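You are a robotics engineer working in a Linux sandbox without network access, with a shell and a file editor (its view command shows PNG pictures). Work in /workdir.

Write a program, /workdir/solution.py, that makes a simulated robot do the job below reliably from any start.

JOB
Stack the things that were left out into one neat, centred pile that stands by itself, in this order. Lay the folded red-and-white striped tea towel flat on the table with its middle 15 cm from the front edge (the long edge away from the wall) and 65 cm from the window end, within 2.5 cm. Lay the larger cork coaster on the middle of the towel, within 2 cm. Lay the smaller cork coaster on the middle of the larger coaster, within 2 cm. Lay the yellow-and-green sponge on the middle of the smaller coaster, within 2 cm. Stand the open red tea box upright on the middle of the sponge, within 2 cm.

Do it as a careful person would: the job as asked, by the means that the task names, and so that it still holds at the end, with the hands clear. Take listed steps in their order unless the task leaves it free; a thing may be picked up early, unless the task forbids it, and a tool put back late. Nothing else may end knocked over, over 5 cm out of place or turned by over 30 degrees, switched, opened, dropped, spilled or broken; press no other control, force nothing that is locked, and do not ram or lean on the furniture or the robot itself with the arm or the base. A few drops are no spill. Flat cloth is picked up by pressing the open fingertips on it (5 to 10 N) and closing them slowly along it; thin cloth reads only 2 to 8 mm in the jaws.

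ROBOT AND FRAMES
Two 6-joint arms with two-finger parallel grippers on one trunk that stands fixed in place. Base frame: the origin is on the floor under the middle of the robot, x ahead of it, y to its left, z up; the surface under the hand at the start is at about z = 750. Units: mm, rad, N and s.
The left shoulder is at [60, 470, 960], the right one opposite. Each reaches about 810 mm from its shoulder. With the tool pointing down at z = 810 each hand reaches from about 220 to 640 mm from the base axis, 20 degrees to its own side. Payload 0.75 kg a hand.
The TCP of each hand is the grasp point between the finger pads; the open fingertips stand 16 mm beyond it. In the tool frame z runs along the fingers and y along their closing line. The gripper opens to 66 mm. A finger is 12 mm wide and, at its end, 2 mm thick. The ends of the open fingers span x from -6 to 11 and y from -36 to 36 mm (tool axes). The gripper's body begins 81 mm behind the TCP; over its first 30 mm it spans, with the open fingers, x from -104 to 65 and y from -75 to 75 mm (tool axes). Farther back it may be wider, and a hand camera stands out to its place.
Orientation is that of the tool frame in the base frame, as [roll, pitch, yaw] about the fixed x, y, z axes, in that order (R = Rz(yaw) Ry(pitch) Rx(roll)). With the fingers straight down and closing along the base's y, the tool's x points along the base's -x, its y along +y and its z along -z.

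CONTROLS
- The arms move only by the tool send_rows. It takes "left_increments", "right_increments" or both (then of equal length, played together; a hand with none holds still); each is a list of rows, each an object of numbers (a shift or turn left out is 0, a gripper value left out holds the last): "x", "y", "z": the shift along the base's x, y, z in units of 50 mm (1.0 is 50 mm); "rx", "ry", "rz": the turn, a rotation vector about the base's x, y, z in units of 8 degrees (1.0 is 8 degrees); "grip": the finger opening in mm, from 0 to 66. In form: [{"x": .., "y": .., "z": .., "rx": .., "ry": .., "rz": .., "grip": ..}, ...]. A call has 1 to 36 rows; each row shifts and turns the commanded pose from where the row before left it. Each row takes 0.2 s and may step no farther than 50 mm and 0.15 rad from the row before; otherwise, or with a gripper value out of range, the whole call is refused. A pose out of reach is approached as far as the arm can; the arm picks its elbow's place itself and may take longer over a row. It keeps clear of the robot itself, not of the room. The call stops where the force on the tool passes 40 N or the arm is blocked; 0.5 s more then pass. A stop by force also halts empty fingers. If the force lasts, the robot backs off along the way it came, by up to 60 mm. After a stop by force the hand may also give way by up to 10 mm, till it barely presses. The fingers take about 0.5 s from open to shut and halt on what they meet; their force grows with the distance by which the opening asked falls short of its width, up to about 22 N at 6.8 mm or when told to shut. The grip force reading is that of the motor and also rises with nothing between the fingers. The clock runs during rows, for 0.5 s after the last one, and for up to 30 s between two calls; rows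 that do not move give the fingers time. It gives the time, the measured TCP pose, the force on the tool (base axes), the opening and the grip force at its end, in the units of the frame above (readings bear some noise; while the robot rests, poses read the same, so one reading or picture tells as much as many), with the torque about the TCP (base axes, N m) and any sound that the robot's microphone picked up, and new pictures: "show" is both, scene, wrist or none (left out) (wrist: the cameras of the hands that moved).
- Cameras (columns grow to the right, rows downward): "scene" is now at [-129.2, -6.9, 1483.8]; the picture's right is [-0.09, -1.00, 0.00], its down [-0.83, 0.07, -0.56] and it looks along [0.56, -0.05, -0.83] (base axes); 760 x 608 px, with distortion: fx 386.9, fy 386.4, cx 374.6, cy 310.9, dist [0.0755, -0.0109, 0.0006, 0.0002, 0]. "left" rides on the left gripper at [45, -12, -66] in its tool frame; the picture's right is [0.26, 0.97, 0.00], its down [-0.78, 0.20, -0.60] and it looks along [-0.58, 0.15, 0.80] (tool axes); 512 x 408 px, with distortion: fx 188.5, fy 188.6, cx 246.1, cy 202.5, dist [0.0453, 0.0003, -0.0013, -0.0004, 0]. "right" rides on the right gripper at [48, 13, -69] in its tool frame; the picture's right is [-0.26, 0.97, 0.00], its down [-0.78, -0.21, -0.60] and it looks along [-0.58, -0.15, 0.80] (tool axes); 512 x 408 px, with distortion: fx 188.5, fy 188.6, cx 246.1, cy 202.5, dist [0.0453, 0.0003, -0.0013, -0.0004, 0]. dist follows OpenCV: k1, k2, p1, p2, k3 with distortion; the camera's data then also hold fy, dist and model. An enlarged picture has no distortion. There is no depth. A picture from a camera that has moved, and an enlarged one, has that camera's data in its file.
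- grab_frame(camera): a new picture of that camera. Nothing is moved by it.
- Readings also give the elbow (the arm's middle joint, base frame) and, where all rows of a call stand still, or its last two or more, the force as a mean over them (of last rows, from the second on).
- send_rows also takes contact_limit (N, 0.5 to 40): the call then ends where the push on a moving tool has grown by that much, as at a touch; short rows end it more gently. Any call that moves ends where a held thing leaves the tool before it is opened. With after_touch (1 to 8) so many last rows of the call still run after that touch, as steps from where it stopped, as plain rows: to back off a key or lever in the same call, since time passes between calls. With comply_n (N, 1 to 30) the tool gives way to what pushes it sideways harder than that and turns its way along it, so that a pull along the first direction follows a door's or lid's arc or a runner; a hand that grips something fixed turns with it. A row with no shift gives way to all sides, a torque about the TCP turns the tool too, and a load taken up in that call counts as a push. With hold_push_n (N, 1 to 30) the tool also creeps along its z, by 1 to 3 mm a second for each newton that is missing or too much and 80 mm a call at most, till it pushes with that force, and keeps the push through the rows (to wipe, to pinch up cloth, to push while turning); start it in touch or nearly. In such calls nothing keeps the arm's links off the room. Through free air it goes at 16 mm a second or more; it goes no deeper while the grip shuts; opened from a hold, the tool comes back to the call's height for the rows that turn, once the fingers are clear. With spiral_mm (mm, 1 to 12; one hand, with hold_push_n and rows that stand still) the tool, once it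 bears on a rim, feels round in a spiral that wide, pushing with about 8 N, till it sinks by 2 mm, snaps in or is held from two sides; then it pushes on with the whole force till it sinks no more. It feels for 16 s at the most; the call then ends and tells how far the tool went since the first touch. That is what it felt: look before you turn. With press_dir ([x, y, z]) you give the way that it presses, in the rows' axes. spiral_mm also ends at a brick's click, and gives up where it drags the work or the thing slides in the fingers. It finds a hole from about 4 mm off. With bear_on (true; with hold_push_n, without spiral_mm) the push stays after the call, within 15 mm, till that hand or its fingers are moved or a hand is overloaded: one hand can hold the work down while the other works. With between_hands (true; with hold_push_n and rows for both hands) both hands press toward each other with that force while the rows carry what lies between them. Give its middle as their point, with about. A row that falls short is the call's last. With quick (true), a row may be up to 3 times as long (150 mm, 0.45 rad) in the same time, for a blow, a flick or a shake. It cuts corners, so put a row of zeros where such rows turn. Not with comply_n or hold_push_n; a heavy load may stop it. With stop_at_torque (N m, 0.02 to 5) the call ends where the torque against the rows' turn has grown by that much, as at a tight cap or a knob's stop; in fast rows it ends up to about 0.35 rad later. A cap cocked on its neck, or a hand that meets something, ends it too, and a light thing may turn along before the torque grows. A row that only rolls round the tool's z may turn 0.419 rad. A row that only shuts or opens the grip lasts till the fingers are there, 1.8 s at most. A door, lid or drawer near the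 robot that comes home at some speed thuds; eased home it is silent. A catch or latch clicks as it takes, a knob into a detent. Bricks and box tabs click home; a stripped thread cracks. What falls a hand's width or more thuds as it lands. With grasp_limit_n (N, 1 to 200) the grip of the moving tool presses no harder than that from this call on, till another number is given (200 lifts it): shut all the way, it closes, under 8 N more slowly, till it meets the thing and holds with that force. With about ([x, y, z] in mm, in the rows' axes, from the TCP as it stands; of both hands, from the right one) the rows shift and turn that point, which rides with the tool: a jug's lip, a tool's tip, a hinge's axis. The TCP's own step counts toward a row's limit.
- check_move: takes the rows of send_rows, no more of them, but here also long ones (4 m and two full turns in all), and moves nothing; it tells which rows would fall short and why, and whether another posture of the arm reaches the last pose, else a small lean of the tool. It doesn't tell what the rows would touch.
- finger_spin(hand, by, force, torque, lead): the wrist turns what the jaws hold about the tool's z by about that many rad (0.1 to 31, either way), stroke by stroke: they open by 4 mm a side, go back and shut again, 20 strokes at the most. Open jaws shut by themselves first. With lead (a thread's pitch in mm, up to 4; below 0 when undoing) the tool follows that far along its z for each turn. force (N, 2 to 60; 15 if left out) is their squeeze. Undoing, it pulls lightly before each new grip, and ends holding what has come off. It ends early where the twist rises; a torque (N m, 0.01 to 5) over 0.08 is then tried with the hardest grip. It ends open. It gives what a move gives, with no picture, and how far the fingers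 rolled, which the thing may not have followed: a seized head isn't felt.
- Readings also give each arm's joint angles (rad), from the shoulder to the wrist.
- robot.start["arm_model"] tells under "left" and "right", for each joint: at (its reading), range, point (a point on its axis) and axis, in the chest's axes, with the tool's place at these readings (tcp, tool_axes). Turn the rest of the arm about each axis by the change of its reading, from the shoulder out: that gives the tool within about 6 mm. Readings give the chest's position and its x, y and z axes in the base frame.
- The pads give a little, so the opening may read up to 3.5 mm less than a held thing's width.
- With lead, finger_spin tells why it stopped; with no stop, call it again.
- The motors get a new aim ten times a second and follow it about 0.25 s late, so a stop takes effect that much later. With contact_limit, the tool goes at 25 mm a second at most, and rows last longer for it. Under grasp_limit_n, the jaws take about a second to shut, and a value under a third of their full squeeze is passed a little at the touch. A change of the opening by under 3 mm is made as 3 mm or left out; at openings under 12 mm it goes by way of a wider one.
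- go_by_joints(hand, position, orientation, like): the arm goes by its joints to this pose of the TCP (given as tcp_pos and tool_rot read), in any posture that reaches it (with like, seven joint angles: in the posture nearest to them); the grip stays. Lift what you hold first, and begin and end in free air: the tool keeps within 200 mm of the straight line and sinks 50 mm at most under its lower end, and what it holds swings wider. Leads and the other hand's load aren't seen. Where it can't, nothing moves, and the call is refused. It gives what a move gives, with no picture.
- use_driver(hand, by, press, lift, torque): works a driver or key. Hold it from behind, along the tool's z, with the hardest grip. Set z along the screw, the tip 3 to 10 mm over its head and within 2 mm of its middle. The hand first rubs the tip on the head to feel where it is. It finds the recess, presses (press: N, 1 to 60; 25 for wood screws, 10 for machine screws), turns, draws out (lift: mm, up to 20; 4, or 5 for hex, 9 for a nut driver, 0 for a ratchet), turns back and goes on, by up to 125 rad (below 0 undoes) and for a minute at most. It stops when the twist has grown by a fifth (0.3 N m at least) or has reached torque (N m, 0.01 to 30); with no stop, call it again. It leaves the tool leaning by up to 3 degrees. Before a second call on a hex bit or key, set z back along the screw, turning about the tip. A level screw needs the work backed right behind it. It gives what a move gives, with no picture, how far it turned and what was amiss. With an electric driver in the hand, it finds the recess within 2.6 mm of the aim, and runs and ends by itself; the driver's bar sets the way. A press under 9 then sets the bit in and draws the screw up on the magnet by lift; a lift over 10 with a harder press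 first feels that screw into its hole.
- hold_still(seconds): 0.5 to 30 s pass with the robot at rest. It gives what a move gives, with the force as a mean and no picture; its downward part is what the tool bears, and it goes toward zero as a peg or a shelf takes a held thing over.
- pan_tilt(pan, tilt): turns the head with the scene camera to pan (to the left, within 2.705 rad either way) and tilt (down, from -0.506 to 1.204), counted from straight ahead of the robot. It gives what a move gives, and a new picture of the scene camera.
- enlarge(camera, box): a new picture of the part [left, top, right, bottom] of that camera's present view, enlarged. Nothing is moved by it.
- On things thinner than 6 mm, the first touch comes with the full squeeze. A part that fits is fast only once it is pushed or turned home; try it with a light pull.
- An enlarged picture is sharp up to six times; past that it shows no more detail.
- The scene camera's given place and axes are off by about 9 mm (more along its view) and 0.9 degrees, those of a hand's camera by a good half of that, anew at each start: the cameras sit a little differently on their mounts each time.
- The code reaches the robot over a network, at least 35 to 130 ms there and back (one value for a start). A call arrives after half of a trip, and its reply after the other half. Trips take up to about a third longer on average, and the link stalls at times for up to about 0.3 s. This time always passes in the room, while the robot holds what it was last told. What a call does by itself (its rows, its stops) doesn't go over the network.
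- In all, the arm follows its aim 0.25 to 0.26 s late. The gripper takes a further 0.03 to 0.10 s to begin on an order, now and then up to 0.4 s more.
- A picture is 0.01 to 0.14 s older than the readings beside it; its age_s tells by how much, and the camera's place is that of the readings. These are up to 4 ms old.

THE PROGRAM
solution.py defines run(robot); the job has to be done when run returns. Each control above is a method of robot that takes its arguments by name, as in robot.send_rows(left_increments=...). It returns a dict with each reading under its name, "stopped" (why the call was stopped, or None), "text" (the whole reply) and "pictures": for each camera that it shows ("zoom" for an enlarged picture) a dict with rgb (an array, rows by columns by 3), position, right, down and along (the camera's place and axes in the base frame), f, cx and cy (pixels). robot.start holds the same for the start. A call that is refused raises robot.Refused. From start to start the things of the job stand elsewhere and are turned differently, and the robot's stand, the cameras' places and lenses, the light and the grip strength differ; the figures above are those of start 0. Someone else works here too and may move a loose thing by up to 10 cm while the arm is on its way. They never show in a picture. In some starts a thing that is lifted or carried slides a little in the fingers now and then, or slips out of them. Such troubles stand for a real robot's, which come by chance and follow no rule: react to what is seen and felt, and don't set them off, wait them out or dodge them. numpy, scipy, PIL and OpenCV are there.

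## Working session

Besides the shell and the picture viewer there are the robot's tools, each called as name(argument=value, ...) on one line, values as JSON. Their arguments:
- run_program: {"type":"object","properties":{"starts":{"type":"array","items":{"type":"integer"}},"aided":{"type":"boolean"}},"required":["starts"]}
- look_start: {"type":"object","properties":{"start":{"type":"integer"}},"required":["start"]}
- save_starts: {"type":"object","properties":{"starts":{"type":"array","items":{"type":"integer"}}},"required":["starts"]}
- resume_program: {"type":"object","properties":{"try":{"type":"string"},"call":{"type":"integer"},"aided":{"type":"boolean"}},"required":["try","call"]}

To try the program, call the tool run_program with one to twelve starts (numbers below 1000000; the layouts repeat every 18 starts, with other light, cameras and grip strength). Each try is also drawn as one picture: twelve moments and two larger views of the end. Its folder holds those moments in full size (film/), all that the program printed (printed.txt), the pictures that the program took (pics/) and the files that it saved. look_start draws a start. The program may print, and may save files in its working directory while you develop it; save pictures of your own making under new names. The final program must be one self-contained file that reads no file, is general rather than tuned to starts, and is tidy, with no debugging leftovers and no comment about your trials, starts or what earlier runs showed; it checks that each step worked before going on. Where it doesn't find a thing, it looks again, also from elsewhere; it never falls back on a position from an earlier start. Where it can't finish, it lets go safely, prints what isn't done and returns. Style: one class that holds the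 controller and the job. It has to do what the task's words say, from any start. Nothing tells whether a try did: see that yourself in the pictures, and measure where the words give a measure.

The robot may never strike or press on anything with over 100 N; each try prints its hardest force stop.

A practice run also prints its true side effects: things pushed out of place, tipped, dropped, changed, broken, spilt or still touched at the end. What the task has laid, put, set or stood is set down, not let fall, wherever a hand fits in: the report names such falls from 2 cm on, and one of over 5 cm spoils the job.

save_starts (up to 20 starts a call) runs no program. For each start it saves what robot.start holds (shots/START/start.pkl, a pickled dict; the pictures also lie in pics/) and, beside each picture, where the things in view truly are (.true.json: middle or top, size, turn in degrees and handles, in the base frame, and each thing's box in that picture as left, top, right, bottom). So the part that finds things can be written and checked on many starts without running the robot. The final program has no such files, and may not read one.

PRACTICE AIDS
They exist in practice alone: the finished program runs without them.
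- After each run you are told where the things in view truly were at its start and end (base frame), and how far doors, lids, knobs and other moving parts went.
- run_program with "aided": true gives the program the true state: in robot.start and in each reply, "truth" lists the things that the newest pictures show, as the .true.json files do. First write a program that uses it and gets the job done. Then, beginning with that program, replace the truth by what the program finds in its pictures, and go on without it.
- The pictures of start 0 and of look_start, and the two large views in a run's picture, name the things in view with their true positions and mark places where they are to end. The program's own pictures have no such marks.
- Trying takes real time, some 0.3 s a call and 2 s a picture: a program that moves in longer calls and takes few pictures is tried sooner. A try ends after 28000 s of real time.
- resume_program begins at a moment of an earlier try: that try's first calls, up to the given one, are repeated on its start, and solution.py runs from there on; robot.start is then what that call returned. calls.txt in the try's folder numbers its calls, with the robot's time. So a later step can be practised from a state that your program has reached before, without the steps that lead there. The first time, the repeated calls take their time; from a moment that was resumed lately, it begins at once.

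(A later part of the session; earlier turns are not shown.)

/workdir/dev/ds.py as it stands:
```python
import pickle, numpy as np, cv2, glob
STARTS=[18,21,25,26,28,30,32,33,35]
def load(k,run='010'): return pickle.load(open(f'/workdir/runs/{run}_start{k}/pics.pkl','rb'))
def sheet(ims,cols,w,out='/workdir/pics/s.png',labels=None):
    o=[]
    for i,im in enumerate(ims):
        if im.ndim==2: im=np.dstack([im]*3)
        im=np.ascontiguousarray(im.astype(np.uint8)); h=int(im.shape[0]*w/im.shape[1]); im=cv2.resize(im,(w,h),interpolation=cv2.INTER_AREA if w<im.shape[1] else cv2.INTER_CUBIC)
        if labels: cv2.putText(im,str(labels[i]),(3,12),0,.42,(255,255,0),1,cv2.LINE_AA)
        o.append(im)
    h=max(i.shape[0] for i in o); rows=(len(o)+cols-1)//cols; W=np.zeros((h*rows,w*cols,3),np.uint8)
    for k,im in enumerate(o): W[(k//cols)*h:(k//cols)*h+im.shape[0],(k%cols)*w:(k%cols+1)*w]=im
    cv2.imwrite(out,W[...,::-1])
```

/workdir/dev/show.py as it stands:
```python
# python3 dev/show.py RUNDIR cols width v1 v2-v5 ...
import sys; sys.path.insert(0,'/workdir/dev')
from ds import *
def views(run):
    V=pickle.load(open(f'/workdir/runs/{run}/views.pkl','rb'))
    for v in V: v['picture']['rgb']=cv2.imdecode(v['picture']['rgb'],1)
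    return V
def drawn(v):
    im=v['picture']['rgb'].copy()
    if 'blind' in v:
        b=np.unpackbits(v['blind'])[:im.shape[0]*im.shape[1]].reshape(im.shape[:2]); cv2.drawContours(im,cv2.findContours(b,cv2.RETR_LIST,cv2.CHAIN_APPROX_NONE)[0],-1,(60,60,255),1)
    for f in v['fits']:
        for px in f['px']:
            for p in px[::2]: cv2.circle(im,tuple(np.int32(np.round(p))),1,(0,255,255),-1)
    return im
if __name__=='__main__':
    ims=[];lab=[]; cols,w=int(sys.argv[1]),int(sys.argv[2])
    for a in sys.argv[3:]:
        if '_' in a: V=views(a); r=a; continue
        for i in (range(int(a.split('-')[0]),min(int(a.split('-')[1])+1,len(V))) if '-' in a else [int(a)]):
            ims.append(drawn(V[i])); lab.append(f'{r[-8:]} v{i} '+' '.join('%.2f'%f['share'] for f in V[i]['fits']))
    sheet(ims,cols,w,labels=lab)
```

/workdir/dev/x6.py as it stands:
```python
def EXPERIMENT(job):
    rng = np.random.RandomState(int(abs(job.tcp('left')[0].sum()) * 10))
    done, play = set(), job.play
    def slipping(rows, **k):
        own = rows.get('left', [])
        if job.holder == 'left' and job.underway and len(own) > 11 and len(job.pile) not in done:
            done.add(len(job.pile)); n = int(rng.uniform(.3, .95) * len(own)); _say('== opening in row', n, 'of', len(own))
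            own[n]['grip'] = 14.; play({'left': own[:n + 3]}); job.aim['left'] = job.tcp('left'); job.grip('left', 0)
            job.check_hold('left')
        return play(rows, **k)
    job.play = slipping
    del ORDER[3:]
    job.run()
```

```bash
cd /workdir; for s in 55 58; do echo "#### $s"; sed -n '/opening in row/,$p' runs/026_start$s/log.txt | grep -v "^ #\|let_go\|watch\|lower" | cut -c1-165 | head -40; done
```

```text
#### 55
== opening in row 14 of 16
!! move RuntimeError('the left hand has lost its hold')
 v22 measure coaster exp [402.8 51.3 770. ] <[386.2 70.5 769.7] yaw -2 tilt 0.1 sup 0.99 sh 0.99> TRUE [385.0, 68.0, 770.0] yaw -81.0 tilt 0
== lay_coaster <[386.2 70.5 769.7] yaw -2 tilt 0.1 sup 0.99 sh 0.99>
== clasp_coaster <[386.2 70.5 769.7] yaw -2 tilt 0.1 sup 0.99 sh 0.99>
 v23 measure coaster exp [386.2 70.5 769.7] <[387.8 70.8 767.5] yaw -2 tilt 0.5 sup 0.99 sh 0.99> TRUE [385.0, 68.0, 770.0] yaw -81.0 tilt 0
 v25 measure tea box exp [388.7 -281.8 788.9] <[395.5 -279.6 789. ] yaw 90 tilt 0.1 sup 0.83 sh 0.83> TRUE [394.0, -282.0, 789.0] yaw -90.0 tilt 0
 v26 look tea towel off [0.4 -5. -0.7] skew [2.6 -0.7 -4.8] sup 0.88 sh 0.82 mount 0.61 [1.6 -5. -3. ]
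 v27 look tea towel off [4.2 0.3 11.6] skew [-1.3 -4.2 0.1] sup 0.72 sh 0.64 mount 0.67 [2.5 0.1 -2.4]
 v28 measure coaster exp [387.8 70.8 767.5] <[387.8 70.8 767.5] yaw -2 tilt 0.5 sup 0.99 sh 0.99> TRUE [385.0, 68.0, 770.0] yaw -81.0 tilt 0
 v29 measure coaster exp [387.8 70.8 787.5] <[394.9 67.9 782.8] yaw -2 tilt 3.0 sup 0.98 sh 0.66> TRUE [395.0, 65.0, 782.0] yaw -81.0 tilt 4
 v30 measure coaster exp [402.8 51.3 787. ] <[402.1 52.9 786.4] yaw 0 tilt 1.6 sup 0.97 sh 0.72> TRUE [401.0, 50.0, 786.0] yaw -81.0 tilt 2
 v31 measure coaster exp [402.8 51.3 770. ] <[397.4 51.5 769.8] yaw -1 tilt 0.1 sup 0.97 sh 0.97> TRUE [397.0, 49.0, 770.0] yaw -81.0 tilt 0
 v32 measure tea towel exp [402.8 51.3 758.5] <[406.3 41.9 758.5] yaw 14 tilt 0.7 sup 0.84 sh 0.84> TRUE [405.0, 38.0, 758.0] yaw -166.0 tilt 0
 v34 measure coaster exp [616.4 75.5 841.1] <[603.2 72.9 850.6] yaw -2 tilt 0.0 sup 0.99 sh 0.99> TRUE [600.0, 70.0, 853.0] yaw -90.0 tilt 0
== lay_coaster <[603.2 72.9 850.6] yaw -2 tilt 0.0 sup 0.99 sh 0.99>
== pinch_coaster <[603.2 72.9 850.6] yaw -2 tilt 0.0 sup 0.99 sh 0.99>
 v35 look coaster off [2.6 11.2 7.9] skew [5.7 -0.4 0. ] sup 0.95 sh 0.95 mount 0.61 [1.6 -5. -3. ]
 v36 look coaster off [2. 12.4 9.5] skew [5.7 -0.4 0. ] sup 0.94 sh 0.94 mount 0.61 [1.6 -5. -3. ]
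 v37 look coaster off [1.5 11.7 9.9] skew [5.6 -0.6 0. ] sup 0.98 sh 0.98 mount 0.61 [1.6 -5. -3. ]
== opening in row 5 of 16
!! move RuntimeError('the left hand has lost its hold')
 v38 measure coaster exp [400.9 42.2 775.8] <[393.2 50.3 775.7] yaw -1 tilt 0.1 sup 0.95 sh 0.39> TRUE [397.0, 49.0, 770.0] yaw -81.0 tilt 0
== lay_coaster <[393.2 50.3 775.7] yaw -1 tilt 0.1 sup 0.95 sh 0.39>
== clasp_coaster <[393.2 50.3 775.7] yaw -1 tilt 0.1 sup 0.95 sh 0.39>
 v39 measure coaster exp [393.2 50.3 775.7] <[393.5 50.5 775.9] yaw 11 tilt 1.8 sup 0.97 sh 0.41> TRUE [397.0, 49.0, 770.0] yaw -81.0 tilt 0
 v41 measure tea box exp [396.5 -279.4 788.9] <[395.5 -279.9 788.9] yaw 90 tilt 0.1 sup 0.82 sh 0.82> TRUE [394.0, -282.0, 789.0] yaw -90.0 tilt 0
 v42 look tea towel off [0.7 -4.8 -0.3] skew [2.8 -0.8 -4.9] sup 0.84 sh 0.78 mount 0.61 [1.6 -5. -3. ]
 v43 look tea towel off [9. -4. 11.] skew [-2.1 -5.3 -0.3] sup 0.77 sh 0.72 mount 0.67 [2.5 0.1 -2.4]
 v44 measure coaster exp [393.5 50.5 775.9] <[393.6 50.5 775.9] yaw 21 tilt 1.8 sup 0.97 sh 0.39> TRUE [397.0, 49.0, 770.0] yaw -81.0 tilt 0
 v45 measure coaster exp [393.5 50.5 795.9] None TRUE [396.0, 33.0, 770.0] yaw -81.0 tilt 0
 v46 measure coaster exp [400.9 42.2 792.8] None TRUE [396.0, 33.0, 770.0] yaw -81.0 tilt 0
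 v47 measure coaster exp [400.9 42.2 775.8] <[392.9 36.5 775.8] yaw -2 tilt 0.0 sup 1.00 sh 0.38> TRUE [396.0, 34.0, 770.0] yaw -81.0 tilt 0
 v48 measure tea towel exp [406.3 41.9 758.5] <[407. 41.7 758.6] yaw 15 tilt 0.6 sup 0.67 sh 0.67> TRUE [404.0, 39.0, 758.0] yaw -166.0 tilt 0
t 193.8
#### 58
== opening in row 15 of 17
!! move RuntimeError('the left hand has lost its hold')
 v19 measure coaster exp [393.6 35. 769.7] <[392.8 46. 769.5] yaw 1 tilt 0.1 sup 0.99 sh 0.99> TRUE [391.0, 57.0, 770.0] yaw -78.0 tilt 0
== lay_coaster <[392.8 46. 769.5] yaw 1 tilt 0.1 sup 0.99 sh 0.99>
== clasp_coaster <[392.8 46. 769.5] yaw 1 tilt 0.1 sup 0.99 sh 0.99>
 v20 measure coaster exp [392.8 46. 769.5] <[393.6 46.2 768.4] yaw 1 tilt 0.4 sup 0.98 sh 0.98> TRUE [391.0, 57.0, 770.0] yaw -78.0 tilt 0
 v22 measure tea box exp [469.2 -240.4 788.8] <[468.6 -240.6 788.8] yaw 90 tilt 0.1 sup 0.86 sh 0.86> TRUE [466.0, -229.0, 789.0] yaw -90.0 tilt 0
 v23 look tea towel off [-10.4 13.1 -0.4] skew [-1.7 1.4 1.4] sup 0.93 sh 0.90 mount 0.62 [-1.6 -0.1 -3.1]
 v24 look tea towel off [-6.3 27.1 8.9] skew [2. 3.5 -0.5] sup 0.99 sh 0.86 mount 0.68 [-6.2 2.1 6.3]
 v25 measure coaster exp [393.6 46.2 768.4] <[393.6 46.1 768.4] yaw 9 tilt 0.4 sup 0.98 sh 0.98> TRUE [391.0, 57.0, 770.0] yaw -78.0 tilt 0
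 v26 measure coaster exp [393.6 46.2 788.4] <[390.2 35.8 776.1] yaw -0 tilt 1.3 sup 0.96 sh 0.66> TRUE [393.0, 47.0, 770.0] yaw -79.0 tilt 0
 v27 measure coaster exp [393.6 35. 786.7] <[392.6 36.1 772.6] yaw -0 tilt 0.9 sup 0.96 sh 0.75> TRUE [393.0, 47.0, 770.0] yaw -79.0 tilt 0
!! clasp_coaster RuntimeError('the coaster has not come along')
 v28 measure coaster exp [393.6 35. 769.7] <[394.7 36.4 769.6] yaw 1 tilt 0.1 sup 0.99 sh 0.99> TRUE [393.0, 47.0, 770.0] yaw -79.0 tilt 0
== lay_coaster <[394.7 36.4 769.6] yaw 1 tilt 0.1 sup 0.99 sh 0.99>
== clasp_coaster <[394.7 36.4 769.6] yaw 1 tilt 0.1 sup 0.99 sh 0.99>
 v29 measure coaster exp [394.7 36.4 769.6] <[395.6 36.5 768.2] yaw 0 tilt 0.5 sup 0.98 sh 0.98> TRUE [393.0, 47.0, 770.0] yaw -79.0 tilt 0
 v31 measure tea box exp [469.1 -240.4 788.9] <[468.4 -240.5 788.9] yaw 90 tilt 0.1 sup 0.86 sh 0.86> TRUE [466.0, -229.0, 789.0] yaw -90.0 tilt 0
 v32 look tea towel off [-7.8 -5.6 1.3] skew [-2.9 1.5 2. ] sup 0.98 sh 0.88 mount 0.62 [-1.6 -0.1 -3.1]
 v33 look tea towel off [-12.3 17.5 6.1] skew [2.1 5.3 0.8] sup 0.95 sh 0.86 mount 0.68 [-6.2 2.1 6.3]
 v34 measure coaster exp [395.6 36.5 768.2] <[395.5 36.5 768.2] yaw 8 tilt 0.5 sup 0.95 sh 0.95> TRUE [393.0, 47.0, 770.0] yaw -79.0 tilt 0
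 v35 measure coaster exp [395.6 36.5 788.2] <[392.9 36.7 773.6] yaw 0 tilt 1.0 sup 0.93 sh 0.72> TRUE [394.0, 48.0, 770.0] yaw -78.0 tilt 0
!! clasp_coaster RuntimeError('the coaster has not come along')
 v36 measure coaster exp [393.6 35. 769.7] <[395.7 37.1 769.6] yaw 1 tilt 0.1 sup 0.98 sh 0.98> TRUE [394.0, 48.0, 770.0] yaw -78.0 tilt 0
== lay_coaster <[395.7 37.1 769.6] yaw 1 tilt 0.1 sup 0.98 sh 0.98>
== clasp_coaster <[395.7 37.1 769.6] yaw 1 tilt 0.1 sup 0.98 sh 0.98>
 v37 measure coaster exp [395.7 37.1 769.6] <[396.6 37.2 768.2] yaw 1 tilt 0.5 sup 0.99 sh 0.99> TRUE [394.0, 48.0, 770.0] yaw -78.0 tilt 0
 v39 measure tea box exp [469. -240.3 788.8] <[468.5 -240.5 788.9] yaw 90 tilt 0.1 sup 0.86 sh 0.86> TRUE [466.0, -229.0, 789.0] yaw -90.0 tilt 0
 v40 look tea towel off [-7.4 -6. 1.4] skew [-3.2 1.5 1.8] sup 0.96 sh 0.87 mount 0.62 [-1.6 -0.1 -3.1]
 v41 look tea towel off [-13.3 15.9 5.7] skew [1.3 5.7 0.6] sup 0.93 sh 0.83 mount 0.68 [-6.2 2.1 6.3]
 v42 measure coaster exp [396.6 37.2 768.2] <[396.6 37.2 768.2] yaw 0 tilt 0.5 sup 0.94 sh 0.94> TRUE [394.0, 48.0, 770.0] yaw -78.0 tilt 0
 v43 measure coaster exp [396.6 37.2 788.2] <[393.8 37. 774.4] yaw 1 tilt 1.2 sup 0.93 sh 0.69> TRUE [395.0, 48.0, 770.0] yaw -78.0 tilt 0
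 v44 measure coaster exp [393.6 35. 786.7] <[395.6 37.2 771.8] yaw 1 tilt 0.8 sup 0.94 sh 0.78> TRUE [395.0, 48.0, 770.0] yaw -78.0 tilt 0
!! clasp_coaster RuntimeError('the coaster has not come along')
 v45 measure coaster exp [393.6 35. 769.7] <[397.2 37.4 769.6] yaw 1 tilt 0.1 sup 0.98 sh 0.98> TRUE [395.0, 48.0, 770.0] yaw -78.0 tilt 0
== lay_coaster <[397.2 37.4 769.6] yaw 1 tilt 0.1 sup 0.98 sh 0.98>
== clasp_coaster <[397.2 37.4 769.6] yaw 1 tilt 0.1 sup 0.98 sh 0.98>
 v46 measure coaster exp [397.2 37.4 769.6] <[397.6 37.4 768.8] yaw 1 tilt 0.5 sup 0.99 sh 0.99> TRUE [395.0, 48.0, 770.0] yaw -78.0 tilt 0
 v48 measure tea box exp [469.1 -240.4 788.8] <[468.5 -240.5 788.9] yaw 90 tilt 0.1 sup 0.86 sh 0.86> TRUE [466.0, -229.0, 789.0] yaw -90.0 tilt 0
 v49 look tea towel off [-5.8 -3.1 1.3] skew [-3.1 1.4 1.7] sup 0.95 sh 0.86 mount 0.62 [-1.6 -0.1 -3.1]
```

```bash
cd /workdir; for s in 9 28; do echo "#### $s"; sed -n '/opening in row/,$p' runs/026_start$s/log.txt | grep -v "let_go\|watch\|lower" | cut -c1-165 | sed -n 7,17p; done; grep -h "mount" runs/026*/log.txt | awk '{for(i=1;i<=NF;i++) if($i=="mount") print $(i+1),$(i+2),$(i+3),$(i+4)}' | uniq -c | head -20
```

```text
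#### 9
== lay_coaster <[504.4 12.1 769.4] yaw -1 tilt 0.0 sup 0.99 sh 0.99>
== clasp_coaster <[504.4 12.1 769.4] yaw -1 tilt 0.0 sup 0.99 sh 0.99>
 v19 measure coaster exp [504.4 12.1 769.4] <[506.2 12.2 767.3] yaw -1 tilt 0.4 sup 1.00 sh 1.00> TRUE [499.0, 8.0, 770.0] yaw -86.0 tilt 0
 v21 measure tea box exp [342.7 -324.2 788.9] <[340.9 -324.2 789. ] yaw 90 tilt 0.1 sup 0.86 sh 0.86> TRUE [335.0, -327.0, 789.0] yaw -90.0 tilt 0
 #48 swing_to l [404.1 118. 938.2] [0.5 0.6 0.3] F [-11. 9. -2.] op 0.0 26.0 [38 19 88 20 61 30]
 #49 move l [403.3 117. 888.6] [-0.3 -0.3 0.7] F [2. -2. 5.] op 66.0 0.1 [38 22 93 22 53 26]
 v22 look tea towel off [-6.2 -1.6 -2.2] skew [-1.3 0.5 1.6] sup 0.82 sh 0.74 mount 0.67 [0.5 0.9 6. ]
 #51 grip l [408.7 118. 889.3] F [-1. 1. 4.] op 0.0 25.4 [38 22 93 22 53 26]
 #52 swing_to r [404.2 -22.9 938.9] [0.7 -0.3 1. ] F [-8. -13. 0.] op 66.0 0.1 [54 22 86 -8 41 54]
 #53 move r [402.4 -24.1 887.3] [-1.2 -1.5 -0.6] F [2. 2. 7.] op 66.0 0.0 [54 25 91 -9 32 56]
!! hand_look RuntimeError('the tea towel is not where it was')
#### 28
== lay_coaster <[495.4 23.6 769.8] yaw -0 tilt 0.1 sup 0.95 sh 0.95>
== clasp_coaster <[495.4 23.6 769.8] yaw -0 tilt 0.1 sup 0.95 sh 0.95>
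 v19 measure coaster exp [495.4 23.6 769.8] <[497.9 23.7 766.8] yaw 0 tilt 0.1 sup 0.96 sh 0.96> TRUE [497.0, 22.0, 770.0] yaw -86.0 tilt 0
 v21 measure tea box exp [454.1 -121.5 788.9] <[453.4 -122.3 788.9] yaw 89 tilt 0.1 sup 0.79 sh 0.79> TRUE [454.0, -124.0, 789.0] yaw -90.0 tilt 0
 #49 swing_to l [447.3 102.8 938.4] [0.4 0.5 -0.1] F [-14. 9. -0.] op 0.0 26.3 [30 28 80 41 65 -38]
 #50 move l [448. 102.8 886. ] [1.1 0.6 -2.5] F [1. -1. 5.] op 66.1 0.1 [30 32 83 44 60 -44]
 v22 look tea towel off [-0.4 3.1 -14.3] skew [0.9 -0.3 1.8] sup 0.61 sh 0.49 mount 0.65 [-1.2 -0.9 6.4]
 #52 grip l [448. 100.2 897.8] F [-8. 4. 1.] op 0.0 25.3 [30 32 84 44 59 -44]
 #53 swing_to r [347.5 4.7 938.1] [-0.5 1.5 -0.4] F [-10. -26. -5.] op 66.1 0.1 [69 40 53 -26 85 113]
 #54 move r [346.9 4.1 888.4] [-1. 0.9 -0.1] F [3. 7. 6.] op 66.1 0.1 [69 42 60 -27 77 117]
!! hand_look RuntimeError('the tea towel is not where it was')
      5 0.69 [-3. 2.8 1.
      1 0.62 [-1.8 6.9 -10.8]
      4 0.69 [-3. 2.8 1.
      1 0.62 [-1.8 6.9 -10.8]
      1 0.69 [-3. 2.8 1.
      1 0.62 [-1.8 6.9 -10.8]
      1 0.69 [-3. 2.8 1.
      1 0.62 [-1.8 6.9 -10.8]
      1 0.69 [-3. 2.8 1.
      1 0.62 [-1.8 6.9 -10.8]
      5 0.65 [-1.2 -0.9 6.4]
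      4 0.67 [3.8 -3.6 0.5]
      4 0.61 [1.6 -5. -3.
      1 0.67 [2.5 0.1 -2.4]
      4 0.61 [1.6 -5. -3.
      1 0.67 [2.5 0.1 -2.4]
      4 0.62 [-1.6 -0.1 -3.1]
      1 0.68 [-6.2 2.1 6.3]
      1 0.62 [-1.6 -0.1 -3.1]
      1 0.68 [-6.2 2.1 6.3]
```

```bash
cd /workdir; python3 dev/show.py 4 384 026_start9 23 026_start28 22 23 026_start58 23-26 33 026_start55 32 38 45 026_start54 19; sed -n '/== clasp/,$p' runs/026_start58/log.txt | cut -c1-140 | sed -n 10,24p
```

```text
 v24 look tea towel off [-6.3 27.1 8.9] skew [2. 3.5 -0.5] sup 0.99 sh 0.86 mount 0.68 [-6.2 2.1 6.3]
 #57 grip r [348. -61. 877.1] F [-0. 0. 5.] op 0.0 24.3 [51 25 89 18 50 41]
 #58 both l [394.5 107.4 884.4] [0.2 0.9 1. ] F [-11. 9. 0.]
 #58 both r [396.4 -16.2 882.5] [1.7 0.2 1. ] F [-17. -19. -3.]
 #59 move l [393.3 107.4 782. ] [-0.2 -0.8 0. ] F [2. 0. 6.] op 0.0 25.7 [40 31 102 26 36 19]
 #60 move r [394.9 -16.4 783. ] [1.4 -0.5 0.1] F [4. 4. 5.] op 0.0 25.0 [52 44 73 14 45 42]
 v25 measure coaster exp [393.6 46.2 768.4] <[393.6 46.1 768.4] yaw 9 tilt 0.4 sup 0.98 sh 0.98> TRUE [391.0, 57.0, 770.0] yaw -78.0 tilt 0
 #62 move l [393.5 108.1 762.1] [-0.1 -0.1 1.1] F [1. -2. 7.] op 0.0 25.6 [40 33 103 28 33 16]
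 #63 move r [391.7 -16.3 762.2] [-1.9 -0.4 0.3] F [2. 2. 4.] op 0.0 24.7 [52 46 74 14 43 42]
 #64 both l [393.4 108.8 761.1] [-0.2 0.7 -0.3] F [1. -1. 6.]
 #64 both r [391.4 -16.5 761. ] [-2.1 -0.6 -1.2] F [-2. -4. 4.]
 #65 both l [396.1 87. 764.9] [2.4 -1.1 3.6] F [-10. 11. 5.]
 #65 both r [394. 5.4 765.2] [0.4 1.1 3. ] F [-15. -19. 4.]
 #66 both l [394.7 85.3 785. ] [1.2 -2.7 3.2] F [-1. 1. -10.]
 #66 both r [393.3 5.4 784.1] [-0.3 1.2 2.3] F [-2. -3. -9.]
```

View /workdir/pics/s.png

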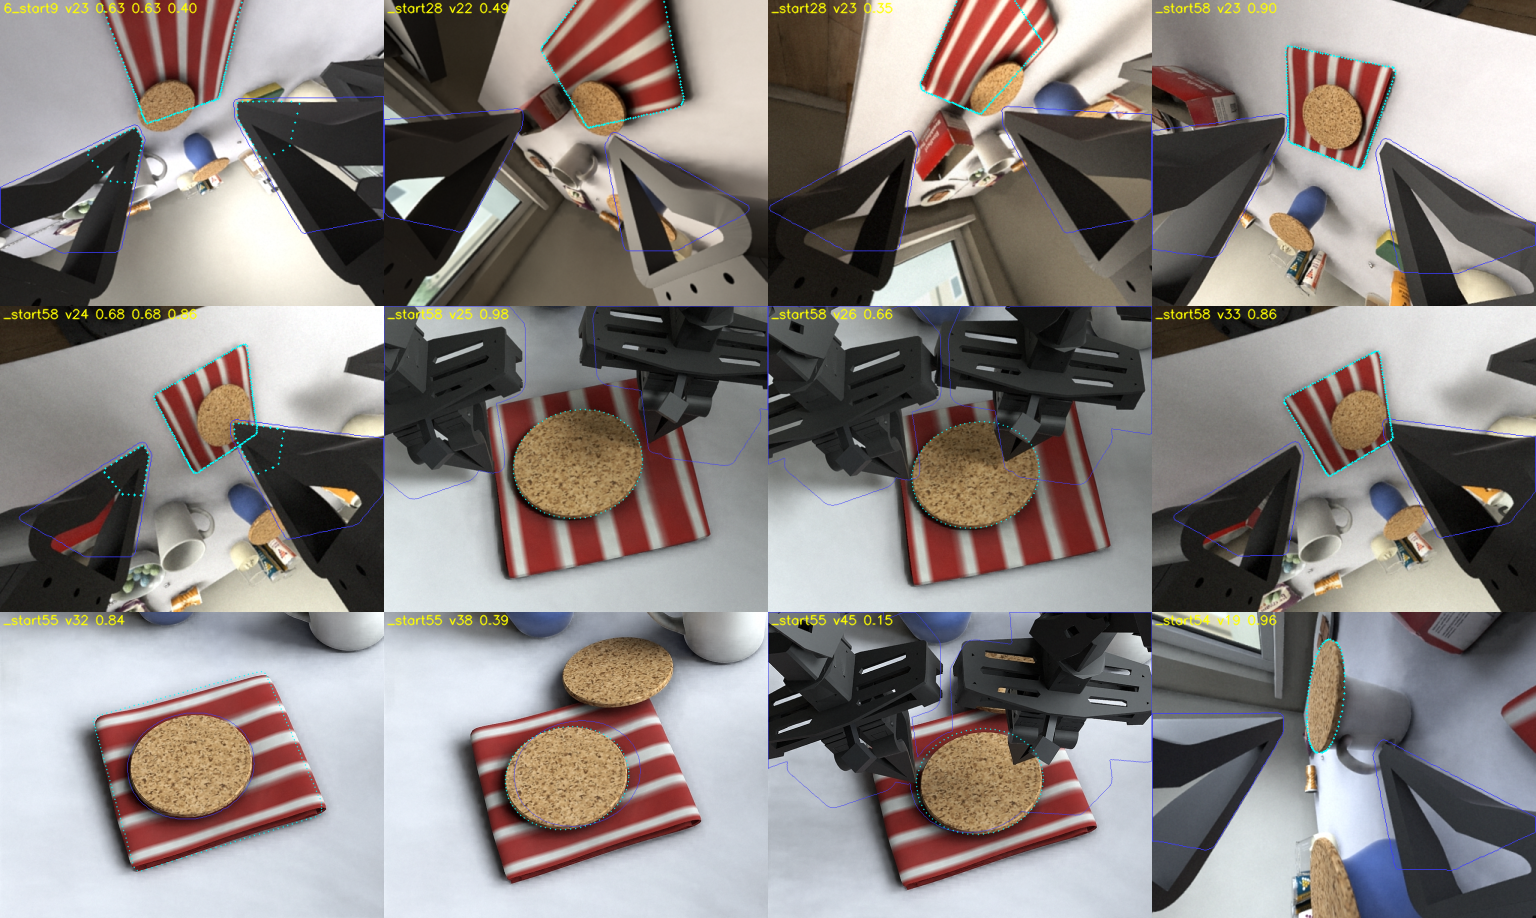

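```bash
cd /workdir; python3 dev/show.py 4 384 026_start9 3 4 026_start28 3 4 026_start58 3 4 026_start55 3 4 026_start25 3 4 026_start54 3 4
```

```text
(no output)
```

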